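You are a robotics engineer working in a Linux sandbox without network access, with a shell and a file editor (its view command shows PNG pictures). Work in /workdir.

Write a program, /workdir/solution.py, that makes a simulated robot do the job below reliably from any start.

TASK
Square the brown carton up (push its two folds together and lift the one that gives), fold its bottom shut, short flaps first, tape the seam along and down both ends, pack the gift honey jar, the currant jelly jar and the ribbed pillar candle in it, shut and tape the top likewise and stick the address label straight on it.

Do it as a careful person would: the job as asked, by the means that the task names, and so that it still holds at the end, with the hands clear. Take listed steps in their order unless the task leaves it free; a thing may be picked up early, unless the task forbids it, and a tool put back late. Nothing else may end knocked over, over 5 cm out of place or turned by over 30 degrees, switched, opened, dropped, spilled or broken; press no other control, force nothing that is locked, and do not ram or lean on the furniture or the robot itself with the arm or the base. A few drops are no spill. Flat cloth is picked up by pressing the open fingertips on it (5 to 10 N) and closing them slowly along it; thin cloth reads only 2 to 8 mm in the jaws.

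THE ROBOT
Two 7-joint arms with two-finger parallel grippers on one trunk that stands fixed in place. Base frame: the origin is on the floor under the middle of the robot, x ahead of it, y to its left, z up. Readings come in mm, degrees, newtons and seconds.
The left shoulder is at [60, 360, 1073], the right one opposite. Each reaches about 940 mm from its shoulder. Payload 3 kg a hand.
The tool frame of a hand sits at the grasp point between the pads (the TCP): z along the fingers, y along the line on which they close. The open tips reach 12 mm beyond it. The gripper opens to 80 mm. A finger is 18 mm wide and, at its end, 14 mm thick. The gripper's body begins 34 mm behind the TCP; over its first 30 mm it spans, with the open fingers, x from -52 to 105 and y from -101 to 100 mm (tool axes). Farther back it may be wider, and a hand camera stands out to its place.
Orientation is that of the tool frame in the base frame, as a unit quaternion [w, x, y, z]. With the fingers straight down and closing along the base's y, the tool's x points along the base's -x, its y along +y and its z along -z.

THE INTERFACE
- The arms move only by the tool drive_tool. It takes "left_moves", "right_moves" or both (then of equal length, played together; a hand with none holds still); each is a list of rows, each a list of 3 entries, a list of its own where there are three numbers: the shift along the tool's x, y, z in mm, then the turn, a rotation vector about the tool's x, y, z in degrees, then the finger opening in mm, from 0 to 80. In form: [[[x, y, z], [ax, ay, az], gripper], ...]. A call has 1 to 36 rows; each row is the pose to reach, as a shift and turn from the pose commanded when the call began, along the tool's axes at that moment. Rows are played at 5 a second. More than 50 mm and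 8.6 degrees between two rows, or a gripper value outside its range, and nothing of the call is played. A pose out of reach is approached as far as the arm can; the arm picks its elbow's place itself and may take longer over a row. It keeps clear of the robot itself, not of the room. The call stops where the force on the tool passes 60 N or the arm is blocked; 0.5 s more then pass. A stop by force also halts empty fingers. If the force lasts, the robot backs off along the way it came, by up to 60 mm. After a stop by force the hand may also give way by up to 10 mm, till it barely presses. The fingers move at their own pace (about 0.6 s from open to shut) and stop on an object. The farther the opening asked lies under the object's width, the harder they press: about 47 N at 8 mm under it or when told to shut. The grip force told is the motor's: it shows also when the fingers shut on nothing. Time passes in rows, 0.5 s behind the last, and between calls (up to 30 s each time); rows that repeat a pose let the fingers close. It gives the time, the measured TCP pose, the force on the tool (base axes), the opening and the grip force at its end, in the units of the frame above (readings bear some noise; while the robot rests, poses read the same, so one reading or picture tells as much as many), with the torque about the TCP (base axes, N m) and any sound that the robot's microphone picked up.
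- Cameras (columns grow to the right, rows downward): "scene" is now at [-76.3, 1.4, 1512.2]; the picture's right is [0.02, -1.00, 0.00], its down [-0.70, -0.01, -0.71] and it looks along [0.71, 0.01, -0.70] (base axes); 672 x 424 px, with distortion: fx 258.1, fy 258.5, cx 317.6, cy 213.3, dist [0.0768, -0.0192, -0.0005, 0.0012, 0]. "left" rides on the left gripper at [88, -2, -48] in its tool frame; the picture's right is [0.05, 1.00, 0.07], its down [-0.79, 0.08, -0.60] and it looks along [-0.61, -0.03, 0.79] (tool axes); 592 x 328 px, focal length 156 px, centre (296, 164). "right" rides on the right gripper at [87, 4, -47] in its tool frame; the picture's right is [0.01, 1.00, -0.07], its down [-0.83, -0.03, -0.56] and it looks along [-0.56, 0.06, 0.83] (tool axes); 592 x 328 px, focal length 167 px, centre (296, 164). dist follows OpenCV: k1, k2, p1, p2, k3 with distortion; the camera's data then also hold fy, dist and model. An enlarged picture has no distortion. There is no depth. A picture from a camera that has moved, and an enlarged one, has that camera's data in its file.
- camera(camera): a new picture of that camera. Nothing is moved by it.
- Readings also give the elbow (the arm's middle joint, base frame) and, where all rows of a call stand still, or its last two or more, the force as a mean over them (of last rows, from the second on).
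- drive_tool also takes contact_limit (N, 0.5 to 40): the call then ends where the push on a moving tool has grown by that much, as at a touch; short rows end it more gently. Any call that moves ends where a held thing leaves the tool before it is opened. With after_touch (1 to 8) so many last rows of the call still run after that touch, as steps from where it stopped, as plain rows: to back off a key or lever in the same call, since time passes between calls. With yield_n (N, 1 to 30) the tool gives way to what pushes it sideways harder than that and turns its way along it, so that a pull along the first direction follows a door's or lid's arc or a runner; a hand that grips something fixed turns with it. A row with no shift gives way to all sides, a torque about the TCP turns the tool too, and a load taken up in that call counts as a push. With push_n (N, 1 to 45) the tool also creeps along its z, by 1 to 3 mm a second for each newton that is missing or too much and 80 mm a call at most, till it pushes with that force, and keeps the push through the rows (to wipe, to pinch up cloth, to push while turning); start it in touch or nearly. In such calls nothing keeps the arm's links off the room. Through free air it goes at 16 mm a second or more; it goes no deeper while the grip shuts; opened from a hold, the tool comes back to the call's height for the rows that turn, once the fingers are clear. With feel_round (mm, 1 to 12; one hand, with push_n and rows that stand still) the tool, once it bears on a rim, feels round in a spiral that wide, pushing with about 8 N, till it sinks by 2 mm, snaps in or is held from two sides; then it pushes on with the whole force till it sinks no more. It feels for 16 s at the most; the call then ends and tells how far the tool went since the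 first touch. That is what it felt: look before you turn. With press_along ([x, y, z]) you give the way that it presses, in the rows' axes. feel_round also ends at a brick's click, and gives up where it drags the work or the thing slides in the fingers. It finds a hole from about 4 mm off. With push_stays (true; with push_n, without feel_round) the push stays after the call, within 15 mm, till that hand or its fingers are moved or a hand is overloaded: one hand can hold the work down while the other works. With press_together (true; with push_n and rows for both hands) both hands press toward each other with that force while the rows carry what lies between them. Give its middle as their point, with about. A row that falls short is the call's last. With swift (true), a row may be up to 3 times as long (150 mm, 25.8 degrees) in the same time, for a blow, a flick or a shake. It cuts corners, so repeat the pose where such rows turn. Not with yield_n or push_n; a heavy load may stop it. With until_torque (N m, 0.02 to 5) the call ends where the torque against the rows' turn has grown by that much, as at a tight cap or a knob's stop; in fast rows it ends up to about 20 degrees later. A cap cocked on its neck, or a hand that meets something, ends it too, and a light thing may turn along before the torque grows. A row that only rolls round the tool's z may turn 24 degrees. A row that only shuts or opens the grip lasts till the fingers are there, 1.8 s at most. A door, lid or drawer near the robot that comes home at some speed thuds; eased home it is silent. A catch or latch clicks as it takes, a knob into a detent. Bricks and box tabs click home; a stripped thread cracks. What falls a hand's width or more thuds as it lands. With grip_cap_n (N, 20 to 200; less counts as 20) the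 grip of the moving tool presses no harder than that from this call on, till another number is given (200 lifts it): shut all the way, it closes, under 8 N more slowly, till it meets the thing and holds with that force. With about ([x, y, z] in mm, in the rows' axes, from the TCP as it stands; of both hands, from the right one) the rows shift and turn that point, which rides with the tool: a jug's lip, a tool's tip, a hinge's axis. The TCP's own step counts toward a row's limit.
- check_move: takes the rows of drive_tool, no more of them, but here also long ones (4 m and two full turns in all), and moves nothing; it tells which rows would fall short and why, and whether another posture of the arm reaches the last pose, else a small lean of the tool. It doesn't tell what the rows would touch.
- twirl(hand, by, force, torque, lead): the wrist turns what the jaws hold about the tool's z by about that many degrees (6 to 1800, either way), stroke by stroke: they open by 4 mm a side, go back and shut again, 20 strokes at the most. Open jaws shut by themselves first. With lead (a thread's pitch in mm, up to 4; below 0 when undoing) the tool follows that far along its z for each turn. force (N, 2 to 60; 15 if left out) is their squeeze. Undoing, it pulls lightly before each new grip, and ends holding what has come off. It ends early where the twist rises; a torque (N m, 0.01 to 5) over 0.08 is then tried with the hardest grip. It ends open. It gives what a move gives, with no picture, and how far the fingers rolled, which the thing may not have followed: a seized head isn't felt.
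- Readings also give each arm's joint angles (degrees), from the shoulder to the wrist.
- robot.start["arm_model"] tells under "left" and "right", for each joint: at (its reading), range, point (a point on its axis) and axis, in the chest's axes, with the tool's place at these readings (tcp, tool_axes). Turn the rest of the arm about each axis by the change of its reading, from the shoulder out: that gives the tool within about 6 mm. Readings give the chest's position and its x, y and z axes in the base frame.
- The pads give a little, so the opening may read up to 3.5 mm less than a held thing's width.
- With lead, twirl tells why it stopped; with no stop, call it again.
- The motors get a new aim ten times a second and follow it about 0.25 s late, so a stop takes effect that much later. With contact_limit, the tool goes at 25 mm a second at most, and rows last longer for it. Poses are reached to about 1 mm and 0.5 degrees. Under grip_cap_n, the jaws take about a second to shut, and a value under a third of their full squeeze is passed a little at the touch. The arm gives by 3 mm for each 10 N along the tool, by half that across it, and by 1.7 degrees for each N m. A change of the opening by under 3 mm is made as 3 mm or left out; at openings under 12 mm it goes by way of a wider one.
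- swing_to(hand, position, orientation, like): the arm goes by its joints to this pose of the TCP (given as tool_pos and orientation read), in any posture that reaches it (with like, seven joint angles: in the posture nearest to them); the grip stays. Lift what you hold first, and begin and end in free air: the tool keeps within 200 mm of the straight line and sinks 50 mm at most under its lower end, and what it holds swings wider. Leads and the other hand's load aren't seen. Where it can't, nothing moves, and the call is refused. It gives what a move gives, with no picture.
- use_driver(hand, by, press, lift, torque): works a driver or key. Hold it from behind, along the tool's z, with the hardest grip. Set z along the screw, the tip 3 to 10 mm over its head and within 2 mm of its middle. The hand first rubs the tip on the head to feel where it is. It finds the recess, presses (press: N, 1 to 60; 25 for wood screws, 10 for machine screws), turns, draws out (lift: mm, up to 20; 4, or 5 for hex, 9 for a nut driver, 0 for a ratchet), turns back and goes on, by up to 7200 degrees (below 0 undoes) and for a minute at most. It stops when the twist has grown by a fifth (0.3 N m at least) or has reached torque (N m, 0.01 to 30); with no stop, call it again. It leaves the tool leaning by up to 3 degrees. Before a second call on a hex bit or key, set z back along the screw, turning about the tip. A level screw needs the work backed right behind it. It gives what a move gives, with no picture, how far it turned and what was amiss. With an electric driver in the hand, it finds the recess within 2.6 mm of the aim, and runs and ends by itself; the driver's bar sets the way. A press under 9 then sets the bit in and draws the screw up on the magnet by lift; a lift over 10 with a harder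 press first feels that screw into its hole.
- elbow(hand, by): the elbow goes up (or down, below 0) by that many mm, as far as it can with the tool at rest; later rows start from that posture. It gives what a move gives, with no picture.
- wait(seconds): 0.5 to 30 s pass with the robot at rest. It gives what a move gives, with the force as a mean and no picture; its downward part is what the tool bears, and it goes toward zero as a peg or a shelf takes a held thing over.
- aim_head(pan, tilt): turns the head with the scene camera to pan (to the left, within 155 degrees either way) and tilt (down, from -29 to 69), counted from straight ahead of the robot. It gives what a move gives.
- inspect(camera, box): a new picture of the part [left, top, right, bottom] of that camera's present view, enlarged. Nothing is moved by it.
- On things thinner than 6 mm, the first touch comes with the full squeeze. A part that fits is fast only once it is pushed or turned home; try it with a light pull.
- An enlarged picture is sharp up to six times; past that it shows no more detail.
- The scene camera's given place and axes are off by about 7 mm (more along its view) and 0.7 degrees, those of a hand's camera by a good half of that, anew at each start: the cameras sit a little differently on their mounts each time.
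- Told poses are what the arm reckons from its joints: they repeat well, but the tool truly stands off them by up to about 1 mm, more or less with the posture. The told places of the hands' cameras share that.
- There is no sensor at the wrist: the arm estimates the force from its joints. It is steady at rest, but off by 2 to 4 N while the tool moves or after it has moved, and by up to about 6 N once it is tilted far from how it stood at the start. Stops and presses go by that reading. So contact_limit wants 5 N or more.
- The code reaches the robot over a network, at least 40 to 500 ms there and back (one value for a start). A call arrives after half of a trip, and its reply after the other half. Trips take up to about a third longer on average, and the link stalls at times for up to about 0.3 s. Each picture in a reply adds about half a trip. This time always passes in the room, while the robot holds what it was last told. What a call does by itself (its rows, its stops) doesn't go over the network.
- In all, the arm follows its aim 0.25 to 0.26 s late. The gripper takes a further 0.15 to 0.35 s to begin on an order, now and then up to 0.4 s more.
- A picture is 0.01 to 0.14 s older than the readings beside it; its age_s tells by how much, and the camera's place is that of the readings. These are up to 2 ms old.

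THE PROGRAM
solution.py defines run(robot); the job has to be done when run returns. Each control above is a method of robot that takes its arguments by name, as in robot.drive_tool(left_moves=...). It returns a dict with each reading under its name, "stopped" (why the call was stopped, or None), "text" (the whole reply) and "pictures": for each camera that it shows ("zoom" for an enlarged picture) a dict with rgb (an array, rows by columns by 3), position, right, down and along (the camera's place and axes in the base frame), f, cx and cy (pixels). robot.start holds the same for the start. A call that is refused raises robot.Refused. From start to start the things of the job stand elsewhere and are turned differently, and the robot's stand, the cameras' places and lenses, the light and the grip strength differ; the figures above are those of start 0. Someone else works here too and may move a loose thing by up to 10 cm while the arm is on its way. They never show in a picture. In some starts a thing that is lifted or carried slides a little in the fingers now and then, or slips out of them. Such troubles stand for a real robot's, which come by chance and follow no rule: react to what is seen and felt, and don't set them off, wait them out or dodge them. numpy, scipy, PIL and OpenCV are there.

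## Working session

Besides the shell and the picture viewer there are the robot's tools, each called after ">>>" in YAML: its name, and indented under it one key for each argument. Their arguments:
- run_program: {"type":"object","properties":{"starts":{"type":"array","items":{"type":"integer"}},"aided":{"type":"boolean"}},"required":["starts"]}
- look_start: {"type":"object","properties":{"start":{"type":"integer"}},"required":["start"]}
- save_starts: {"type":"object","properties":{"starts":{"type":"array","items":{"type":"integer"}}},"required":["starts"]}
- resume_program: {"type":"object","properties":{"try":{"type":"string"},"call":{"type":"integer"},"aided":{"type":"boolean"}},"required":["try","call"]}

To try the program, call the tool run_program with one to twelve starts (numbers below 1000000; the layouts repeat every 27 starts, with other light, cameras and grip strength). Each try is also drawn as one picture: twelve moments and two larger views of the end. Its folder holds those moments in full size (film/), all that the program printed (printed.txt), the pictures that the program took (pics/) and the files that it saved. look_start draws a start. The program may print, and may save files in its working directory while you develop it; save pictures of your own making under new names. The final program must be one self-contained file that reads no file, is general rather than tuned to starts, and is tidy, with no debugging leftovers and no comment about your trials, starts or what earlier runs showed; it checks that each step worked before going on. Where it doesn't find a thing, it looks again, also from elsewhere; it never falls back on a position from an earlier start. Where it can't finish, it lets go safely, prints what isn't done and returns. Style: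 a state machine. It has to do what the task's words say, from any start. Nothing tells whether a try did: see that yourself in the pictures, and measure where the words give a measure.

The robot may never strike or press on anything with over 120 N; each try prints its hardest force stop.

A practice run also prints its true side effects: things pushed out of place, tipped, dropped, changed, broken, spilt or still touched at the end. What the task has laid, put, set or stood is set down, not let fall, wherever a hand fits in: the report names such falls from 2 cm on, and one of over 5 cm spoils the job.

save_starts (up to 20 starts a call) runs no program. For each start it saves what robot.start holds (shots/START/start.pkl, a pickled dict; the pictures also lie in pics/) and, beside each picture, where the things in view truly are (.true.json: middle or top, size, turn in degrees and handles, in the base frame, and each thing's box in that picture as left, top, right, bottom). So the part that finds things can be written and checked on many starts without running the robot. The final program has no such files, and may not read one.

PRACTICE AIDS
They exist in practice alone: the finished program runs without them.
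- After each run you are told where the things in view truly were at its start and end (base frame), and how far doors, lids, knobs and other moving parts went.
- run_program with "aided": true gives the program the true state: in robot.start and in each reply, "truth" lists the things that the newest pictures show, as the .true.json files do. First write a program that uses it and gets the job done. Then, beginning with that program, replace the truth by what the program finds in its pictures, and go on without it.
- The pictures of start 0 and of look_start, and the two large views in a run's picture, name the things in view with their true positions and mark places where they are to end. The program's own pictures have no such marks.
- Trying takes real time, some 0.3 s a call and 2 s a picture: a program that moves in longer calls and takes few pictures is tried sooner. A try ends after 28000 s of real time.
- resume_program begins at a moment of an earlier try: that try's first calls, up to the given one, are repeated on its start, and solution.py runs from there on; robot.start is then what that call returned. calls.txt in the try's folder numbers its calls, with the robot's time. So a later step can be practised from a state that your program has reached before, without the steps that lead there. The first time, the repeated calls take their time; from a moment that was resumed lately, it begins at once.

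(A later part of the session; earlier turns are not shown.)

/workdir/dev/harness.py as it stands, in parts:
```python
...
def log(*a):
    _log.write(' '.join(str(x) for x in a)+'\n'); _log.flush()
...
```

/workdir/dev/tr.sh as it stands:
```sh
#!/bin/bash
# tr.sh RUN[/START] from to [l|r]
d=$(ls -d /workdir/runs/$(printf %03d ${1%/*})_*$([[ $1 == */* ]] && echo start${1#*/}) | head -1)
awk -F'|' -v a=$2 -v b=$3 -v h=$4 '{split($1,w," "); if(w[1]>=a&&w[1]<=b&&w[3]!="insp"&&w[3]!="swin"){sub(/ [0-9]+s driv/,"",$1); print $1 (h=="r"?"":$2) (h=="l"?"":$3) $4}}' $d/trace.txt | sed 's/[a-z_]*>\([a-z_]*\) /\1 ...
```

>>> run_program:
  starts: [83,84,85,89,91,92,93,95,96,97,98,99]
  aided: true

```text
start 83: the program ran to its end; ended at 1380 s after 578 calls; force stops 0; side effects: none; picture: runs/094_start83/film.png
truly, at the start (base frame, mm): brown carton middle [696.0, -253.0, 751.0], turned -98.0 degrees; gift honey jar middle [735.0, -84.0, 784.0], turned 71.0 degrees; brown carton inside top [654.0, -247.0, 833.0], turned -98.0 degrees; currant jelly jar middle [754.0, 133.0, 784.0], turned 48.0 degrees; ribbed pillar candle middle [701.0, 3.0, 779.0], turned 50.0 degrees; address label middle [849.0, 10.0, 825.0], turned -117.0 degrees; parcel string ball middle [737.0, 223.0, 779.0], turned -70.0 degrees; brown carton back bottom flap middle [585.0, -399.0, 761.0], turned to 0.0 degrees (shut 90.0, open 0.0); brown carton right bottom flap middle [584.0, -429.0, 754.0], turned to -0.0 degrees (shut 90.0, open 0.0); brown carton back wall middle [673.0, -412.0, 761.0], turned to 178.0 degrees (shut 90.0, open 0.0); brown carton front bottom flap middle [608.0, -241.0, 751.0], turned to 0.0 degrees (shut 90.0, open 0.0); brown carton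 left bottom flap middle [616.0, -211.0, 758.0], turned to 0.0 degrees (shut 90.0, open 0.0); label feeder middle [872.0, -2.0, 787.0], turned -117.0 degrees; brown carton back top flap middle [760.0, -425.0, 761.0], turned to 0.0 degrees (shut 90.0, open 0.0); brown carton left wall middle [700.0, -224.0, 758.0], turned to 2.0 degrees (shut 90.0, open 0.0); brown carton front top flap middle [784.0, -266.0, 751.0], turned to 0.0 degrees (shut 90.0, open 0.0)
truly, at the end (base frame, mm): brown carton middle [713.0, -74.0, 799.0], turned -28.0 degrees; gift honey jar middle [711.0, -180.0, 791.0], turned 116.0 degrees; brown carton inside top [675.0, -147.0, 757.0], turned -28.0 degrees; currant jelly jar middle [633.0, -136.0, 791.0], turned 49.0 degrees; ribbed pillar candle middle [696.0, -112.0, 783.0], turned 50.0 degrees; address label middle [688.0, -109.0, 849.0], turned -117.0 degrees
truly, parts that move: brown carton back bottom flap turns from 90 (shut) to 0 (open) degrees: 0 at the start, -3.1 to 90.3 on the way, 90 at the end; brown carton right bottom flap turns from 90 (shut) to 0 (open) degrees: -0 at the start, -0 to 112.5 on the way, 89.7 at the end; brown carton back wall turns from 90 (shut) to 0 (open) degrees: 178 at the start, 45 to 178 on the way, 92 at the end; brown carton front bottom flap turns from 90 (shut) to 0 (open) degrees: 0 at the start, -135 to 90.3 on the way, 90 at the end; brown carton left bottom flap turns from 90 (shut) to 0 (open) degrees: 0 at the start, -1.5 to 115.5 on the way, 89.7 at the end; brown carton back top flap turns from 90 (shut) to 0 (open) degrees: 0 at the start, -133.5 to 90.3 on the way, 90.1 at the end; brown carton left wall turns from 90 (shut) to 0 (open) degrees: 2 at the start, 2 to 135 on the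 way, 88 at the end; brown carton front top flap turns from 90 (shut) to 0 (open) degrees: 0 at the start, -96.8 to 90.3 on the way, 90.2 at the end

start 84: the program ran to its end; ended at 704 s after 345 calls; force stops 0; side effects: none; picture: runs/094_start84/film.png
truly, at the start (base frame, mm): brown carton middle [680.0, -236.0, 741.0], turned -79.0 degrees; gift honey jar middle [690.0, -37.0, 774.0], turned 170.0 degrees; brown carton inside top [639.0, -245.0, 823.0], turned -79.0 degrees; currant jelly jar middle [639.0, 101.0, 774.0], turned -45.0 degrees; ribbed pillar candle middle [598.0, 13.0, 769.0], turned 45.0 degrees; address label middle [861.0, -31.0, 815.0], turned -98.0 degrees; brown carton back bottom flap middle [625.0, -411.0, 751.0], turned to 0.0 degrees (shut 90.0, open 0.0); brown carton front bottom flap middle [593.0, -254.0, 741.0], turned to 0.0 degrees (shut 90.0, open 0.0); brown carton left bottom flap middle [591.0, -224.0, 748.0], turned to 0.0 degrees (shut 90.0, open 0.0); brown carton back wall middle [712.0, -393.0, 751.0], turned to 178.0 degrees (shut 90.0, open 0.0); parcel string ball middle [786.0, 276.0, 770.0], turned -72.0 degrees; brown carton left wall middle [674.0, -207.0, 748.0], turned to 2.0 degrees (shut 90.0, open 0.0); brown carton back top flap middle [799.0, -375.0, 751.0], turned to 0.0 degrees (shut 90.0, open 0.0)
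truly, at the end (base frame, mm): brown carton middle [627.0, -231.0, 868.0], turned -28.0 degrees; gift honey jar middle [671.0, 170.0, 775.0], turned 170.0 degrees; brown carton inside top [665.0, -159.0, 911.0], turned -28.0 degrees; currant jelly jar middle [661.0, 74.0, 775.0], turned -45.0 degrees; ribbed pillar candle middle [585.0, 170.0, 769.0], turned 45.0 degrees; address label middle [861.0, -31.0, 815.0], turned -98.0 degrees
truly, parts that move: brown carton back bottom flap turns from 90 (shut) to 0 (open) degrees: 0 at the start, -4.4 to 90.3 on the way, 51.3 at the end; brown carton front bottom flap turns from 90 (shut) to 0 (open) degrees: 0 at the start, -135.7 to 90.3 on the way, 35.2 at the end; brown carton left bottom flap turns from 90 (shut) to 0 (open) degrees: 0 at the start, -0.5 to 116.1 on the way, 86.7 at the end; brown carton back wall turns from 90 (shut) to 0 (open) degrees: 178 at the start, 45 to 178 on the way, 90.8 at the end; brown carton left wall turns from 90 (shut) to 0 (open) degrees: 2 at the start, 2 to 135 on the way, 89.2 at the end; brown carton back top flap turns from 90 (shut) to 0 (open) degrees: 0 at the start, -0.5 to 2.9 on the way, 0.3 at the end; brown carton left top flap turns from 90 (shut) to 0 (open) degrees: 0 at the start, 0 to 0 on the way, 0 at the end; brown carton front top flap turns from 90 (shut) to 0 (open) degrees: 0 at the start, -2.4 to 2.6 on the way, 1.1 at the end

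start 85: the program ran to its end; ended at 1332 s after 614 calls; force stops 0; side effects: none; picture: runs/094_start85/film.png
truly, at the start (base frame, mm): brown carton middle [705.0, -210.0, 742.0], turned -73.0 degrees; gift honey jar middle [625.0, 153.0, 775.0], turned -2.0 degrees; brown carton inside top [665.0, -223.0, 823.0], turned -73.0 degrees; currant jelly jar middle [647.0, 36.0, 775.0], turned -65.0 degrees; ribbed pillar candle middle [747.0, 155.0, 770.0], turned -5.0 degrees; address label middle [799.0, 15.0, 815.0], turned -82.0 degrees; label feeder middle [825.0, 19.0, 777.0], turned -82.0 degrees; parcel string ball middle [755.0, 330.0, 770.0], turned -30.0 degrees; brown carton front bottom flap middle [620.0, -237.0, 742.0], turned to 0.0 degrees (shut 90.0, open 0.0); brown carton left bottom flap middle [615.0, -207.0, 748.0], turned to 0.0 degrees (shut 90.0, open 0.0); brown carton back bottom flap middle [668.0, -389.0, 751.0], turned to 0.0 degrees (shut 90.0, open 0.0); brown carton left wall middle [696.0, -181.0, 748.0], turned to 2.0 degrees (shut 90.0, open 0.0); brown carton back wall middle [753.0, -363.0, 751.0], turned to 178.0 degrees (shut 90.0, open 0.0); brown carton left top flap middle [777.0, -156.0, 748.0], turned to 0.0 degrees (shut 90.0, open 0.0)
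truly, at the end (base frame, mm): brown carton middle [709.0, -111.0, 790.0], turned -26.0 degrees; gift honey jar middle [712.0, -218.0, 782.0], turned -2.0 degrees; brown carton inside top [673.0, -184.0, 748.0], turned -26.0 degrees; currant jelly jar middle [632.0, -172.0, 782.0], turned -61.0 degrees; ribbed pillar candle middle [693.0, -146.0, 773.0], turned -3.0 degrees; address label middle [683.0, -147.0, 840.0], turned -116.0 degrees
truly, parts that move: brown carton front bottom flap turns from 90 (shut) to 0 (open) degrees: 0 at the start, -135.5 to 90.3 on the way, 90 at the end; brown carton left bottom flap turns from 90 (shut) to 0 (open) degrees: 0 at the start, -0.8 to 116.1 on the way, 89.7 at the end; brown carton back bottom flap turns from 90 (shut) to 0 (open) degrees: 0 at the start, -3.9 to 90.3 on the way, 90 at the end; brown carton left wall turns from 90 (shut) to 0 (open) degrees: 2 at the start, 2 to 135 on the way, 87.8 at the end; brown carton back wall turns from 90 (shut) to 0 (open) degrees: 178 at the start, 45 to 178 on the way, 92.2 at the end; brown carton left top flap turns from 90 (shut) to 0 (open) degrees: 0 at the start, -41.3 to 101 on the way, 89.9 at the end; brown carton front top flap turns from 90 (shut) to 0 (open) degrees: 0 at the start, -98.8 to 90.3 on the way, 90.2 at the end; brown carton right bottom flap turns from 90 (shut) to 0 (open) degrees: -0 at the start, -0 to 113.1 on the way, 89.7 at the end

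start 89: the program ran to its end; ended at 1413 s after 706 calls; force stops 0; side effects: none; picture: runs/094_start89/film.png
truly, at the start (base frame, mm): gift honey jar middle [812.0, 178.0, 784.0], turned 29.0 degrees; brown carton inside top [691.0, -146.0, 832.0], turned -109.0 degrees; currant jelly jar middle [626.0, 36.0, 784.0], turned -145.0 degrees; ribbed pillar candle middle [718.0, 15.0, 779.0], turned 138.0 degrees; address label middle [864.0, 39.0, 824.0], turned -96.0 degrees; brown carton back bottom flap middle [594.0, -281.0, 760.0], turned to 0.0 degrees (shut 90.0, open 0.0); brown carton right bottom flap middle [587.0, -311.0, 753.0], turned to -0.0 degrees (shut 90.0, open 0.0); brown carton back wall middle [678.0, -310.0, 760.0], turned to 178.0 degrees (shut 90.0, open 0.0); brown carton front bottom flap middle [646.0, -130.0, 750.0], turned to 0.0 degrees (shut 90.0, open 0.0); brown carton left bottom flap middle [660.0, -103.0, 757.0], turned to 0.0 degrees (shut 90.0, open 0.0); brown carton back top flap middle [761.0, -340.0, 760.0], turned to 0.0 degrees (shut 90.0, open 0.0); brown carton left wall middle [740.0, -131.0, 757.0], turned to 2.0 degrees (shut 90.0, open 0.0); brown carton front top flap middle [814.0, -189.0, 750.0], turned to 0.0 degrees (shut 90.0, open 0.0); brown carton left top flap middle [820.0, -159.0, 757.0], turned to 0.0 degrees (shut 90.0, open 0.0)
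truly, at the end (base frame, mm): brown carton middle [719.0, -82.0, 799.0], turned -29.0 degrees; gift honey jar middle [640.0, -140.0, 791.0], turned 25.0 degrees; brown carton inside top [679.0, -154.0, 757.0], turned -29.0 degrees; currant jelly jar middle [718.0, -184.0, 791.0], turned 31.0 degrees; ribbed pillar candle middle [701.0, -102.0, 782.0], turned -47.0 degrees; address label middle [692.0, -118.0, 849.0], turned -119.0 degrees
truly, parts that move: brown carton back bottom flap turns from 90 (shut) to 0 (open) degrees: 0 at the start, -5.7 to 90.3 on the way, 90 at the end; brown carton right bottom flap turns from 90 (shut) to 0 (open) degrees: -0 at the start, -0 to 117.7 on the way, 89.7 at the end; brown carton back wall turns from 90 (shut) to 0 (open) degrees: 178 at the start, 45 to 178 on the way, 91.1 at the end; brown carton front bottom flap turns from 90 (shut) to 0 (open) degrees: 0 at the start, -132.5 to 90.3 on the way, 90 at the end; brown carton left bottom flap turns from 90 (shut) to 0 (open) degrees: 0 at the start, -0.1 to 90 on the way, 89.7 at the end; brown carton back top flap turns from 90 (shut) to 0 (open) degrees: 0 at the start, -129.7 to 90.3 on the way, 90.1 at the end; brown carton left wall turns from 90 (shut) to 0 (open) degrees: 2 at the start, 2 to 135 on the way, 88.9 at the end; brown carton front top flap turns from 90 (shut) to 0 (open) degrees: 0 at the start, -98.2 to 90.3 on the way, 90.2 at the end

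start 91: the program ran to its end; ended at 1325 s after 580 calls; force stops 0; side effects: none; picture: runs/094_start91/film.png
truly, at the start (base frame, mm): gift honey jar middle [816.0, 256.0, 775.0], turned 81.0 degrees; brown carton inside top [709.0, -101.0, 823.0], turned -85.0 degrees; currant jelly jar middle [730.0, 106.0, 775.0], turned -149.0 degrees; ribbed pillar candle middle [603.0, 277.0, 770.0], turned 88.0 degrees; address label middle [827.0, 146.0, 815.0], turned -86.0 degrees; brown carton left bottom flap middle [663.0, -75.0, 748.0], turned to 0.0 degrees (shut 90.0, open 0.0); brown carton front bottom flap middle [662.0, -105.0, 741.0], turned to 0.0 degrees (shut 90.0, open 0.0); brown carton back bottom flap middle [676.0, -265.0, 751.0], turned to 0.0 degrees (shut 90.0, open 0.0); brown carton right bottom flap middle [682.0, -294.0, 744.0], turned to -0.0 degrees (shut 90.0, open 0.0); brown carton left wall middle [748.0, -68.0, 748.0], turned to 2.0 degrees (shut 90.0, open 0.0); brown carton back wall middle [764.0, -257.0, 751.0], turned to 178.0 degrees (shut 90.0, open 0.0)
truly, at the end (base frame, mm): brown carton middle [721.0, -79.0, 790.0], turned -30.0 degrees; gift honey jar middle [719.0, -180.0, 782.0], turned -101.0 degrees; brown carton inside top [680.0, -150.0, 747.0], turned -30.0 degrees; currant jelly jar middle [639.0, -134.0, 782.0], turned -151.0 degrees; ribbed pillar candle middle [703.0, -115.0, 773.0], turned 87.0 degrees; address label middle [701.0, -118.0, 840.0], turned -120.0 degrees
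truly, parts that move: brown carton left bottom flap turns from 90 (shut) to 0 (open) degrees: 0 at the start, -0.2 to 116.3 on the way, 89.7 at the end; brown carton front bottom flap turns from 90 (shut) to 0 (open) degrees: 0 at the start, -131.9 to 90.3 on the way, 90 at the end; brown carton back bottom flap turns from 90 (shut) to 0 (open) degrees: 0 at the start, -3.6 to 90.3 on the way, 90 at the end; brown carton right bottom flap turns from 90 (shut) to 0 (open) degrees: -0 at the start, -0 to 112.1 on the way, 89.7 at the end; brown carton left wall turns from 90 (shut) to 0 (open) degrees: 2 at the start, 2 to 135 on the way, 88.1 at the end; brown carton back wall turns from 90 (shut) to 0 (open) degrees: 178 at the start, 45 to 178 on the way, 91.9 at the end; brown carton left top flap turns from 90 (shut) to 0 (open) degrees: 0 at the start, -40.9 to 101 on the way, 89.9 at the end; brown carton back top flap turns from 90 (shut) to 0 (open) degrees: 0 at the start, -131.4 to 90.3 on the way, 90.1 at the end

start 92: the program ran to its end; ended at 1422 s after 605 calls; force stops 0; side effects: none; picture: runs/094_start92/film.png
truly, at the start (base frame, mm): brown carton middle [670.0, -159.0, 732.0], turned -75.0 degrees; gift honey jar middle [650.0, 47.0, 765.0], turned 156.0 degrees; brown carton inside top [629.0, -169.0, 814.0], turned -75.0 degrees; currant jelly jar middle [648.0, 228.0, 765.0], turned 170.0 degrees; ribbed pillar candle middle [624.0, 122.0, 760.0], turned 68.0 degrees; address label middle [855.0, 105.0, 806.0], turned -114.0 degrees; brown carton back bottom flap middle [625.0, -336.0, 742.0], turned to 0.0 degrees (shut 90.0, open 0.0); brown carton front bottom flap middle [584.0, -181.0, 732.0], turned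 to 0.0 degrees (shut 90.0, open 0.0); parcel string ball middle [716.0, 402.0, 760.0], turned -100.0 degrees; brown carton back wall middle [711.0, -313.0, 742.0], turned to 178.0 degrees (shut 90.0, open 0.0); brown carton left bottom flap middle [580.0, -151.0, 739.0], turned to 0.0 degrees (shut 90.0, open 0.0); brown carton left wall middle [662.0, -130.0, 739.0], turned to 2.0 degrees (shut 90.0, open 0.0); brown carton back top flap middle [796.0, -291.0, 742.0], turned to 0.0 degrees (shut 90.0, open 0.0); label feeder middle [879.0, 94.0, 768.0], turned -114.0 degrees; brown carton front top flap middle [756.0, -136.0, 732.0], turned to 0.0 degrees (shut 90.0, open 0.0); brown carton left top flap middle [745.0, -108.0, 739.0], turned to 0.0 degrees (shut 90.0, open 0.0)
truly, at the end (base frame, mm): brown carton middle [711.0, -81.0, 780.0], turned -30.0 degrees; gift honey jar middle [713.0, -184.0, 772.0], turned -26.0 degrees; brown carton inside top [671.0, -152.0, 738.0], turned -30.0 degrees; currant jelly jar middle [628.0, -137.0, 772.0], turned 169.0 degrees; ribbed pillar candle middle [694.0, -117.0, 764.0], turned 161.0 degrees; address label middle [687.0, -118.0, 830.0], turned -120.0 degrees
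truly, parts that move: brown carton back bottom flap turns from 90 (shut) to 0 (open) degrees: 0 at the start, -6.1 to 90.3 on the way, 90 at the end; brown carton front bottom flap turns from 90 (shut) to 0 (open) degrees: 0 at the start, -132.5 to 90.3 on the way, 90 at the end; brown carton back wall turns from 90 (shut) to 0 (open) degrees: 178 at the start, 45 to 178 on the way, 91.6 at the end; brown carton left bottom flap turns from 90 (shut) to 0 (open) degrees: 0 at the start, -0.2 to 117.2 on the way, 89.7 at the end; brown carton left wall turns from 90 (shut) to 0 (open) degrees: 2 at the start, 2 to 135 on the way, 88.4 at the end; brown carton back top flap turns from 90 (shut) to 0 (open) degrees: 0 at the start, -130.6 to 90.3 on the way, 90.1 at the end; brown carton front top flap turns from 90 (shut) to 0 (open) degrees: 0 at the start, -100.2 to 90.3 on the way, 90.2 at the end; brown carton left top flap turns from 90 (shut) to 0 (open) degrees: 0 at the start, -41.5 to 101 on the way, 89.9 at the end

start 93: the program ran to its end; ended at 828 s after 380 calls; force stops 0; side effects: none; picture: runs/094_start93/film.png
truly, at the start (base frame, mm): brown carton middle [629.0, -263.0, 749.0], turned -63.0 degrees; gift honey jar middle [785.0, 79.0, 782.0], turned -113.0 degrees; brown carton inside top [591.0, -282.0, 831.0], turned -63.0 degrees; currant jelly jar middle [586.0, -29.0, 782.0], turned 139.0 degrees; ribbed pillar candle middle [683.0, 97.0, 777.0], turned 156.0 degrees; address label middle [793.0, -45.0, 822.0], turned -93.0 degrees; brown carton back bottom flap middle [621.0, -446.0, 759.0], turned to 0.0 degrees (shut 90.0, open 0.0); brown carton front bottom flap middle [549.0, -302.0, 749.0], turned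 to 0.0 degrees (shut 90.0, open 0.0); brown carton left bottom flap middle [539.0, -274.0, 756.0], turned to 0.0 degrees (shut 90.0, open 0.0); brown carton back wall middle [700.0, -406.0, 759.0], turned to 178.0 degrees (shut 90.0, open 0.0); brown carton left wall middle [615.0, -236.0, 756.0], turned to 2.0 degrees (shut 90.0, open 0.0); brown carton back top flap middle [780.0, -366.0, 759.0], turned to 0.0 degrees (shut 90.0, open 0.0); brown carton front top flap middle [708.0, -223.0, 749.0], turned to 0.0 degrees (shut 90.0, open 0.0); brown carton left top flap middle [691.0, -198.0, 756.0], turned to 0.0 degrees (shut 90.0, open 0.0); red tape gun middle [788.0, -654.0, 776.0], turned -53.0 degrees
truly, at the end (base frame, mm): brown carton middle [689.0, -104.0, 797.0], turned -28.0 degrees; gift honey jar middle [795.0, 52.0, 788.0], turned -124.0 degrees; brown carton inside top [651.0, -176.0, 755.0], turned -28.0 degrees; currant jelly jar middle [693.0, -206.0, 789.0], turned 138.0 degrees; ribbed pillar candle middle [671.0, -141.0, 781.0], turned -159.0 degrees; address label middle [793.0, -45.0, 822.0], turned -93.0 degrees
truly, parts that move: brown carton back bottom flap turns from 90 (shut) to 0 (open) degrees: 0 at the start, -5.7 to 90.3 on the way, 90 at the end; brown carton front bottom flap turns from 90 (shut) to 0 (open) degrees: 0 at the start, -134.5 to 90.3 on the way, 90 at the end; brown carton left bottom flap turns from 90 (shut) to 0 (open) degrees: 0 at the start, -0.4 to 115.4 on the way, 89.7 at the end; brown carton back wall turns from 90 (shut) to 0 (open) degrees: 178 at the start, 45 to 178 on the way, 92.4 at the end; brown carton left wall turns from 90 (shut) to 0 (open) degrees: 2 at the start, 2 to 135 on the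 way, 87.6 at the end; brown carton back top flap turns from 90 (shut) to 0 (open) degrees: 0 at the start, -135 to 2.9 on the way, -70.9 at the end; brown carton front top flap turns from 90 (shut) to 0 (open) degrees: 0 at the start, -100.1 to 1.7 on the way, -51.2 at the end; brown carton left top flap turns from 90 (shut) to 0 (open) degrees: 0 at the start, -41.7 to 23 on the way, -18.5 at the end

start 95: the program ran to its end; ended at 1216 s after 585 calls; force stops 0; side effects: parcel front top is still touched; picture: runs/094_start95/film.png
truly, at the start (base frame, mm): brown carton middle [738.0, -308.0, 733.0], turned -87.0 degrees; gift honey jar middle [664.0, -61.0, 766.0], turned 17.0 degrees; brown carton inside top [696.0, -310.0, 815.0], turned -87.0 degrees; currant jelly jar middle [886.0, 61.0, 766.0], turned -82.0 degrees; ribbed pillar candle middle [720.0, 119.0, 761.0], turned 103.0 degrees; address label middle [851.0, -83.0, 807.0], turned -108.0 degrees; brown carton back bottom flap middle [659.0, -472.0, 743.0], turned to 0.0 degrees (shut 90.0, open 0.0); brown carton front bottom flap middle [650.0, -313.0, 733.0], turned to 0.0 degrees (shut 90.0, open 0.0); brown carton left bottom flap middle [652.0, -282.0, 740.0], turned to 0.0 degrees (shut 90.0, open 0.0); brown carton back wall middle [748.0, -467.0, 743.0], turned to 178.0 degrees (shut 90.0, open 0.0); brown carton left wall middle [736.0, -277.0, 740.0], turned to 2.0 degrees (shut 90.0, open 0.0); brown carton back top flap middle [836.0, -462.0, 743.0], turned to 0.0 degrees (shut 90.0, open 0.0); brown carton front top flap middle [827.0, -302.0, 733.0], turned to 0.0 degrees (shut 90.0, open 0.0); brown carton left top flap middle [821.0, -273.0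, 740.0], turned to 0.0 degrees (shut 90.0, open 0.0); parcel string ball middle [821.0, 262.0, 761.0], turned -94.0 degrees
truly, at the end (base frame, mm): brown carton middle [719.0, -118.0, 781.0], turned -30.0 degrees; gift honey jar middle [716.0, -219.0, 773.0], turned -166.0 degrees; brown carton inside top [678.0, -189.0, 739.0], turned -30.0 degrees; currant jelly jar middle [637.0, -164.0, 773.0], turned -49.0 degrees; ribbed pillar candle middle [701.0, -154.0, 765.0], turned 137.0 degrees; address label middle [851.0, -83.0, 807.0], turned -108.0 degrees; brown carton front top flap middle [699.0, -153.0, 829.0], turned to 90.3 degrees (shut 90.0, open 0.0); brown carton left top flap middle [619.0, -153.0, 826.0], turned to 90.0 degrees (shut 90.0, open 0.0); brown carton back top flap middle [661.0, -226.0, 829.0], turned to 90.2 degrees (shut 90.0, open 0.0); brown carton right top flap middle [741.0, -227.0, 826.0], turned to 90.0 degrees (shut 90.0, open 0.0); brown carton front bottom flap middle [699.0, -153.0, 733.0], turned to 90.0 degrees (shut 90.0, open 0.0); brown carton left wall middle [583.0, -133.0, 781.0], turned to 88.3 degrees (shut 90.0, open 0.0); brown carton left bottom flap middle [619.0, -153.0, 737.0], turned to 89.7 degrees (shut 90.0, open 0.0); brown carton back bottom flap middle [661.0, -226.0, 733.0], turned to 90.0 degrees (shut 90.0, open 0.0); brown carton back wall middle [640.0, -261.0, 781.0], turned to 91.7 degrees (shut 90.0, open 0.0); brown carton right wall middle [776.0, -246.0, 781.0], turned to 88.3 degrees (shut 90.0, open 0.0)
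truly, parts that move: brown carton back bottom flap turns from 90 (shut) to 0 (open) degrees: 0 at the start, -5.3 to 90.3 on the way, 90 at the end; brown carton front bottom flap turns from 90 (shut) to 0 (open) degrees: 0 at the start, -135.2 to 90.3 on the way, 90 at the end; brown carton left bottom flap turns from 90 (shut) to 0 (open) degrees: 0 at the start, -0.8 to 114.4 on the way, 89.7 at the end; brown carton back wall turns from 90 (shut) to 0 (open) degrees: 178 at the start, 45 to 178 on the way, 91.7 at the end; brown carton left wall turns from 90 (shut) to 0 (open) degrees: 2 at the start, 2 to 135 on the way, 88.3 at the end; brown carton back top flap turns from 90 (shut) to 0 (open) degrees: 0 at the start, -133 to 90.3 on the way, 90.2 at the end; brown carton front top flap turns from 90 (shut) to 0 (open) degrees: 0 at the start, -97.8 to 90.3 on the way, 90.3 at the end; brown carton left top flap turns from 90 (shut) to 0 (open) degrees: 0 at the start, -30.3 to 101 on the way, 90 at the end

start 96: the program ran to its end; ended at 1320 s after 560 calls; force stops 0; side effects: none; picture: runs/094_start96/film.png
truly, at the start (base frame, mm): brown carton middle [647.0, -114.0, 738.0], turned -91.0 degrees; gift honey jar middle [637.0, 263.0, 771.0], turned 73.0 degrees; brown carton inside top [605.0, -113.0, 820.0], turned -91.0 degrees; currant jelly jar middle [774.0, 178.0, 771.0], turned 115.0 degrees; ribbed pillar candle middle [675.0, 74.0, 766.0], turned 143.0 degrees; address label middle [853.0, 103.0, 811.0], turned -93.0 degrees; brown carton back wall middle [644.0, -274.0, 748.0], turned to 178.0 degrees (shut 90.0, open 0.0); brown carton back top flap middle [733.0, -276.0, 748.0], turned to 0.0 degrees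 (shut 90.0, open 0.0); brown carton back bottom flap middle [556.0, -272.0, 748.0], turned to 0.0 degrees (shut 90.0, open 0.0); brown carton left wall middle [648.0, -84.0, 745.0], turned to 2.0 degrees (shut 90.0, open 0.0); brown carton front top flap middle [736.0, -116.0, 738.0], turned to 0.0 degrees (shut 90.0, open 0.0); brown carton front bottom flap middle [558.0, -113.0, 738.0], turned to 0.0 degrees (shut 90.0, open 0.0); brown carton left top flap middle [733.0, -86.0, 745.0], turned to 0.0 degrees (shut 90.0, open 0.0); brown carton left bottom flap middle [563.0, -82.0, 745.0], turned to 0.0 degrees (shut 90.0, open 0.0); red tape gun middle [715.0, -551.0, 765.0], turned 26.0 degrees; carton leaflet middle [1036.0, -286.0, 869.0], turned -84.0 degrees
truly, at the end (base frame, mm): brown carton middle [717.0, -80.0, 786.0], turned -29.0 degrees; gift honey jar middle [711.0, -182.0, 778.0], turned -117.0 degrees; brown carton inside top [677.0, -152.0, 744.0], turned -29.0 degrees; currant jelly jar middle [634.0, -136.0, 778.0], turned 105.0 degrees; ribbed pillar candle middle [699.0, -117.0, 770.0], turned 133.0 degrees; address label middle [691.0, -116.0, 836.0], turned -119.0 degrees
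truly, parts that move: brown carton back wall turns from 90 (shut) to 0 (open) degrees: 178 at the start, 45 to 178 on the way, 91.5 at the end; brown carton back top flap turns from 90 (shut) to 0 (open) degrees: 0 at the start, -135.5 to 90.3 on the way, 90.1 at the end; brown carton back bottom flap turns from 90 (shut) to 0 (open) degrees: 0 at the start, -4.4 to 90.3 on the way, 90 at the end; brown carton left wall turns from 90 (shut) to 0 (open) degrees: 2 at the start, 2 to 135 on the way, 88.5 at the end; brown carton front top flap turns from 90 (shut) to 0 (open) degrees: 0 at the start, -97.7 to 90.3 on the way, 90.2 at the end; brown carton front bottom flap turns from 90 (shut) to 0 (open) degrees: 0 at the start, -134.6 to 90.3 on the way, 90 at the end; brown carton left top flap turns from 90 (shut) to 0 (open) degrees: 0 at the start, -30 to 101 on the way, 89.9 at the end; brown carton left bottom flap turns from 90 (shut) to 0 (open) degrees: 0 at the start, -0.4 to 115.4 on the way, 89.7 at the end

start 97: the program ran to its end; ended at 1511 s after 659 calls; force stops 0; side effects: none; picture: runs/094_start97/film.png
truly, at the start (base frame, mm): gift honey jar middle [879.0, 52.0, 783.0], turned -95.0 degrees; brown carton inside top [694.0, -212.0, 832.0], turned -116.0 degrees; currant jelly jar middle [790.0, 117.0, 783.0], turned 24.0 degrees; ribbed pillar candle middle [643.0, 31.0, 778.0], turned 88.0 degrees; address label middle [853.0, -47.0, 823.0], turned -97.0 degrees; brown carton back bottom flap middle [582.0, -335.0, 759.0], turned to 0.0 degrees (shut 90.0, open 0.0); brown carton right bottom flap middle [572.0, -364.0, 753.0], turned to -0.0 degrees (shut 90.0, open 0.0); brown carton back wall middle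 [661.0, -374.0, 759.0], turned to 178.0 degrees (shut 90.0, open 0.0); brown carton front bottom flap middle [652.0, -192.0, 750.0], turned to 0.0 degrees (shut 90.0, open 0.0); brown carton left bottom flap middle [669.0, -166.0, 757.0], turned to 0.0 degrees (shut 90.0, open 0.0); brown carton left wall middle [745.0, -204.0, 757.0], turned to 2.0 degrees (shut 90.0, open 0.0); brown carton back top flap middle [741.0, -414.0, 759.0], turned to 0.0 degrees (shut 90.0, open 0.0); brown carton front top flap middle [812.0, -270.0, 750.0], turned to 0.0 degrees (shut 90.0, open 0.0); brown carton left top flap middle [822.0, -241.0, 757.0], turned to 0.0 degrees (shut 90.0, open 0.0); parcel string ball middle [777.0, 263.0, 778.0], turned -141.0 degrees
truly, at the end (base frame, mm): brown carton middle [700.0, -110.0, 798.0], turned -29.0 degrees; gift honey jar middle [618.0, -165.0, 790.0], turned -55.0 degrees; brown carton inside top [660.0, -182.0, 756.0], turned -29.0 degrees; currant jelly jar middle [700.0, -213.0, 790.0], turned -165.0 degrees; ribbed pillar candle middle [682.0, -149.0, 782.0], turned 131.0 degrees; address label middle [676.0, -147.0, 848.0], turned -119.0 degrees
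truly, parts that move: brown carton back bottom flap turns from 90 (shut) to 0 (open) degrees: 0 at the start, -5 to 90.3 on the way, 90 at the end; brown carton right bottom flap turns from 90 (shut) to 0 (open) degrees: -0 at the start, -0 to 113.4 on the way, 89.7 at the end; brown carton back wall turns from 90 (shut) to 0 (open) degrees: 178 at the start, 45 to 178 on the way, 91.9 at the end; brown carton front bottom flap turns from 90 (shut) to 0 (open) degrees: 0 at the start, -133.6 to 90.3 on the way, 90 at the end; brown carton left bottom flap turns from 90 (shut) to 0 (open) degrees: 0 at the start, -0.9 to 115 on the way, 89.7 at the end; brown carton left wall turns from 90 (shut) to 0 (open) degrees: 2 at the start, 2 to 135 on the way, 88.1 at the end; brown carton back top flap turns from 90 (shut) to 0 (open) degrees: 0 at the start, -135.6 to 90.3 on the way, 90.1 at the end; brown carton front top flap turns from 90 (shut) to 0 (open) degrees: 0 at the start, -100 to 90.3 on the way, 90.2 at the end

start 98: the program ran to its end; ended at 1288 s after 648 calls; force stops 0; side effects: none; picture: runs/094_start98/film.png
truly, at the start (base frame, mm): brown carton middle [726.0, -113.0, 740.0], turned -81.0 degrees; gift honey jar middle [709.0, 127.0, 773.0], turned -62.0 degrees; brown carton inside top [685.0, -119.0, 821.0], turned -81.0 degrees; currant jelly jar middle [751.0, 348.0, 773.0], turned -91.0 degrees; ribbed pillar candle middle [637.0, 105.0, 768.0], turned -123.0 degrees; address label middle [871.0, 158.0, 813.0], turned -89.0 degrees; brown carton left bottom flap middle [638.0, -96.0, 746.0], turned to 0.0 degrees (shut 90.0, open 0.0); brown carton front bottom flap middle [638.0, -126.0, 740.0], turned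 to 0.0 degrees (shut 90.0, open 0.0); brown carton back bottom flap middle [663.0, -284.0, 749.0], turned to 0.0 degrees (shut 90.0, open 0.0); brown carton left wall middle [722.0, -83.0, 746.0], turned to 2.0 degrees (shut 90.0, open 0.0); brown carton back wall middle [750.0, -271.0, 749.0], turned to 178.0 degrees (shut 90.0, open 0.0); parcel string ball middle [750.0, 455.0, 768.0], turned -117.0 degrees; brown carton left top flap middle [806.0, -70.0, 746.0], turned to 0.0 degrees (shut 90.0, open 0.0); brown carton front top flap middle [814.0, -99.0, 740.0], turned to 0.0 degrees (shut 90.0, open 0.0); brown carton back top flap middle [838.0, -257.0, 749.0], turned to 0.0 degrees (shut 90.0, open 0.0)
truly, at the end (base frame, mm): brown carton middle [731.0, -75.0, 788.0], turned -25.0 degrees; gift honey jar middle [743.0, -178.0, 780.0], turned 126.0 degrees; brown carton inside top [696.0, -149.0, 746.0], turned -25.0 degrees; currant jelly jar middle [655.0, -139.0, 780.0], turned -88.0 degrees; ribbed pillar candle middle [716.0, -113.0, 771.0], turned -119.0 degrees; address label middle [709.0, -114.0, 838.0], turned -115.0 degrees
truly, parts that move: brown carton left bottom flap turns from 90 (shut) to 0 (open) degrees: 0 at the start, -0.3 to 115.9 on the way, 89.7 at the end; brown carton front bottom flap turns from 90 (shut) to 0 (open) degrees: 0 at the start, -134.6 to 90.3 on the way, 90 at the end; brown carton back bottom flap turns from 90 (shut) to 0 (open) degrees: 0 at the start, -5.1 to 90.3 on the way, 90 at the end; brown carton left wall turns from 90 (shut) to 0 (open) degrees: 2 at the start, 2 to 135 on the way, 88.2 at the end; brown carton back wall turns from 90 (shut) to 0 (open) degrees: 178 at the start, 45 to 178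 on the way, 91.8 at the end; brown carton left top flap turns from 90 (shut) to 0 (open) degrees: 0 at the start, -42.5 to 101 on the way, 89.9 at the end; brown carton front top flap turns from 90 (shut) to 0 (open) degrees: 0 at the start, -99.5 to 90.3 on the way, 90.2 at the end; brown carton back top flap turns from 90 (shut) to 0 (open) degrees: 0 at the start, -133.3 to 90.3 on the way, 90.1 at the end

start 99: the program ran to its end; ended at 1206 s after 526 calls; force stops 0; side effects: none; picture: runs/094_start99/film.png
truly, at the start (base frame, mm): brown carton middle [665.0, -23.0, 740.0], turned -82.0 degrees; gift honey jar middle [597.0, 284.0, 774.0], turned -7.0 degrees; brown carton inside top [623.0, -29.0, 822.0], turned -82.0 degrees; currant jelly jar middle [688.0, 265.0, 774.0], turned 118.0 degrees; ribbed pillar candle middle [762.0, 195.0, 769.0], turned -109.0 degrees; address label middle [863.0, 104.0, 814.0], turned -89.0 degrees; brown carton back bottom flap middle [600.0, -194.0, 750.0], turned to 0.0 degrees (shut 90.0, open 0.0); brown carton back wall middle [688.0, -181.0, 750.0], turned to 178.0 degrees (shut 90.0, open 0.0); brown carton right bottom flap middle [608.0, -223.0, 743.0], turned to -0.0 degrees (shut 90.0, open 0.0); brown carton back top flap middle [775.0, -168.0, 750.0], turned to 0.0 degrees (shut 90.0, open 0.0); brown carton front bottom flap middle [577.0, -36.0, 740.0], turned to 0.0 degrees (shut 90.0, open 0.0); brown carton left bottom flap middle [576.0, -5.0, 747.0], turned to 0.0 degrees (shut 90.0, open 0.0); brown carton left wall middle [660.0, 7.0, 747.0], turned to 2.0 degrees (shut 90.0, open 0.0); brown carton front top flap middle [753.0, -10.0, 740.0], turned to 0.0 degrees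 (shut 90.0, open 0.0); brown carton left top flap middle [744.0, 19.0, 747.0], turned to 0.0 degrees (shut 90.0, open 0.0); parcel string ball middle [775.0, 404.0, 769.0], turned -121.0 degrees
truly, at the end (base frame, mm): brown carton middle [714.0, -79.0, 788.0], turned -30.0 degrees; gift honey jar middle [711.0, -179.0, 781.0], turned 172.0 degrees; brown carton inside top [672.0, -150.0, 746.0], turned -30.0 degrees; currant jelly jar middle [631.0, -134.0, 781.0], turned 116.0 degrees; ribbed pillar candle middle [697.0, -114.0, 772.0], turned -110.0 degrees; address label middle [684.0, -112.0, 839.0], turned -120.0 degrees
truly, parts that move: brown carton back bottom flap turns from 90 (shut) to 0 (open) degrees: 0 at the start, -5.8 to 90.3 on the way, 90 at the end; brown carton back wall turns from 90 (shut) to 0 (open) degrees: 178 at the start, 45 to 178 on the way, 91.7 at the end; brown carton right bottom flap turns from 90 (shut) to 0 (open) degrees: -0 at the start, -0 to 113.1 on the way, 89.7 at the end; brown carton back top flap turns from 90 (shut) to 0 (open) degrees: 0 at the start, -131.2 to 90.3 on the way, 90.1 at the end; brown carton front bottom flap turns from 90 (shut) to 0 (open) degrees: 0 at the start, -135.6 to 90.3 on the way, 90 at the end; brown carton left bottom flap turns from 90 (shut) to 0 (open) degrees: 0 at the start, -0.6 to 115.4 on the way, 89.7 at the end; brown carton left wall turns from 90 (shut) to 0 (open) degrees: 2 at the start, 2 to 135 on the way, 88.3 at the end; brown carton front top flap turns from 90 (shut) to 0 (open) degrees: 0 at the start, -97.2 to 90.3 on the way, 90.2 at the end
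```

```bash
cd /workdir/dev && cat > lf.sh <<'EOF'
#!/bin/bash
# lf.sh RUN : troubles only
for d in $(ls -d /workdir/runs/$(printf %03d $1)_* | sort -V); do echo "## ${d##*start}: $(grep -E '^==|^=(return_gun|fetch_carton|find_fold|stand_good|hold_shut)|^[a-z_]+:|FAIL|BAD|STOP|EXC|label on|thud|backing' $d/log.txt | grep -vE '^   lyin.*FAIL' | cut -c1-${2:-130} | tr '\n' ' ' | tr -s ' ')"; done
EOF
chmod +x lf.sh; ./lf.sh 94
```

```text
## 83:  label on lid -2,1,0 turn 0.2 == end @576 t=1376 
## 84:  [41] carry:15 l 597,12,811 F-0,1,-2 g41 STOP row 3 (left hand): the held thing left the tool; the commanded pose is now clear_way: stopped in row 3 (left hand): the held thing left the tool; the comm ['self.move_aside(min(self.in_way, key=lambda g'] fold_long: the robot refused swing_to: it found no way there; nothing moved ['bot.park("right")'] @260 spread: the left hand finds nothing firm to press on ['bot.bear("left", 18)'] @284 spread: the left hand finds nothing firm to press on ['bot.bear("left", 18)'] @309 spread: the left hand finds nothing firm to press on ['bot.bear("left", 18)'] @334 == end @342 t=704 
## 85:  [71] carry:16 l 647,35,892 F1,-1,-1 g20 STOP row 4 (left hand): the held thing left the tool; the commanded pose is now clear_way: stopped in row 4 (left hand): the held thing left the tool; the comm ['self.move_aside(min(self.in_way, key=lambda g'] label on lid -5,-1,0 turn -0.5 == end @612 t=1329 
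## 89: fold_short: the right hand finds nothing firm to press on ['self.crease_between_walls(script, first, seco'] @208 fold_short: a hand met something in its way ['bot.gently(script["crease second"])'] @248 [481] carry:15 r 654,78,821 F0,-0,-3 g41 STOP row 3 (right hand): the held thing left the tool; the commanded pose is no pack: stopped in row 3 (right hand): the held thing left the tool; the commande ['self.carry(good, place, scripts)'] @481 label on lid -0,-1,0 turn -0.2 == end @704 t=1412 
## 91:  label on lid 7,0,0 turn 0.0 == end @578 t=1322 
## 92:  good pil [572.0, 62.0, 760.0]0 FAIL pack: the pillar candle is not in the jaws ['self.carry(good, place, scripts)'] @380 label on lid 3,-1,0 turn -0.4 == end @603 t=1419 
## 93:  [348] carry:16 l 781,77,937 F3,-0,-2 g23 STOP row 5 (left hand): the held thing left the tool; the commanded pose is now pack: stopped in row 5 (left hand): the held thing left the tool; the commanded ['self.move_aside(waiting[-1], self.carton_ball'] good hon [795.0, 52.0, 788.0]38 FAIL good hon [795.0, 52.0, 788.0]38 FAIL =stand_good@359 stand_good: the arms cannot reach the work ['script = bot.begin([script for script in scri'] @359 good hon [795.0, 52.0, 788.0]38 FAIL good hon [795.0, 52.0, 788.0]38 FAIL =stand_good@367 stand_good: the arms cannot reach the work ['script = bot.begin([script for script in scri'] @367 good hon [795.0, 52.0, 788.0]38 FAIL good hon [795.0, 52.0, 788.0]38 FAIL =stand_good@375 stand_good: the arms cannot reach the work ['script = bot.begin([script for script in scri'] @375 == end @378 t=827 
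## 95:  good jel [679.0, 39.0, 766.0]0 FAIL tape: the right hand fell short ['bot.both(script["back"], step=30)'] @576 backing off: the right hand fell short [] @578 [580] back_off:11 r 701,-711,916 F1,-0,-0 g38 heard: thud backing off: the right hand fell short [] @581 backing off: the right hand fell short [] @583 == end @583 t=1216 
## 96:  label on lid 0,-0,0 turn 0.2 == end @558 t=1317 
## 97:  label on lid 2,-0,0 turn -0.1 == end @657 t=1508 
## 98:  [377] carry:16 r 643,-142,923 F-0,-1,-1 g26 STOP row 4 (right hand): the held thing left the tool; the commanded pose is no pack: stopped in row 4 (right hand): the held thing left the tool; the commande ['self.carry(good, place, scripts)'] @377 good hon [649.0, -139.0, 780.0]0 FAIL label on lid -2,-1,0 turn -0.2 == end @646 t=1287 
## 99:  label on lid -4,-0,0 turn -0.0 == end @524 t=1203 
```

```bash
cd /workdir/dev && for x in "84 39 42 l" "85 68 72 l" "89 479 482 r" "93 345 349 l" "98 374 378 r"; do set -- $x; echo "#$1"; ./tr.sh 94/$1 $2 $3 $4 | cut -c1-90; done; grep -c "left the tool" ../runs/08[3-9]_*/log.txt ../runs/090_*/log.txt | grep -v ":0"; grep -n "def carry_script" -A12 src/50_scripts.py
```

```text
#84
39 clear_way>move_aside>reach reach l* 598,12,796 F0,0,-1 T-0.1,0.1,0.1 g65.9/0 
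40 clear_way>move_aside>jaws l* 598,12,796 F0,0,-1 T-0.1,0.1,0.1 g47.0/26 
41 clear_way>carry lift l* 597,12,811 F0,1,-2 T-0.3,0.2,0.1 g41.4/0 stopped in row 3 (left
42 66s wait back_off l 597,12,811 F0,1,-2 T-0.3,0.2,0.1 g30/25 
#85
68 clear_way>move_aside>reach reach l* 646,34,806 F-1,0,1 T-0.1,-0.1,0.2 g65.9/0 
69 clear_way>move_aside>jaws l* 646,34,806 F-2,-1,1 T-0.1,-0.2,0.2 g43.2/23 
70 clear_way>carry lift l* 646,34,821 F0,-1,-4 T0,0,-0.1 g43.2/23 
71 clear_way>carry carry l* 647,35,892 F1,-1,-1 T0.1,0.2,-0.1 g19.7/0 stopped in row 4 (le
72 121s wait back_off l 646,35,892 F1,-2,1 T0.2,0.2,-0.1 g0/20 
#89
479 pack>reach reach r* 655,77,806 F0,0,0 T-0.1,0.1,0.1 g65.7/0 
480 pack>jaws r* 655,77,806 F1,0,0 T-0.1,0.1,0.1 g46.7/28 
481 carry lift r* 654,78,821 F0,0,-3 T0.1,0.1,-0.1 g40.7/0 stopped in row 3 (right hand): 
482 953s wait back_off r 654,78,821 F0,0,-3 T0,0,-0.1 g30/26 
#93
345 pack>move_aside>reach reach l* 781,78,814 F1,1,-2 T0.1,0.3,0.1 g65.9/0 
346 pack>move_aside>jaws l* 781,78,814 F2,1,-2 T0.1,0.3,0.1 g43.6/25 
347 pack>carry lift l* 780,78,828 F2,0,-2 T0.2,0.3,0 g43.6/25 
348 pack>carry carry l* 781,77,937 F3,0,-2 T0.1,0.4,0.1 g23.0/0 stopped in row 5 (left han
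349 770s wait back_off l 781,77,937 F3,0,-1 T0.1,0.4,0 g0/0 
#98
374 pack>reach reach r* 643,-142,810 F0,0,1 T0.1,0.1,0.3 g66.1/0 
375 pack>jaws r* 643,-142,811 F0,0,1 T0.1,0.1,0.3 g43.5/28 
376 carry lift r* 643,-142,826 F0,-1,-3 T0.1,0.1,0.1 g43.5/27 
377 carry carry r* 643,-142,923 F0,-1,-1 T0.2,0.1,0.1 g26.1/0 stopped in row 4 (right hand
378 763s wait back_off r 642,-142,923 F0,-1,-1 T0.2,0.1,0.1 g0/19 
../runs/084_start0/log.txt:2
../runs/084_start4/log.txt:2
../runs/086_start13/log.txt:2
../runs/087_start12/log.txt:4
267:def carry_script(hand, start, goal, spin, lift):
268-    """A hand takes a thing from above at start, lifts it, and carries it to goal, turning it by spin."""
269-    end = Pose(goal, turn(Z, spin) @ start.R, 0)
270-    midway = Pose((start.p + goal) / 2, turn(Z, spin / 2) @ start.R, 0)
271-    return {"approach": only(hand, [start.by(-start.R[:, 2] * 40 + Z * 80).jaws(80), start.up(60).jaws(80)]),
272-            "reach": only(hand, [start.up(30).jaws(66), start.jaws(66)]),
273-            "lift": only(hand, [start.up(15)]),
274-            "carry": only(hand, [start.up(lift), midway.up(lift), end.up(lift)]),
275-            "lower": only(hand, [end.up(14)]),
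276-            "leave": only(hand, [end.up(40).jaws(62)])}
277-
278-
279-def righting_script(hand, good, fallen, lean, yaw):
```

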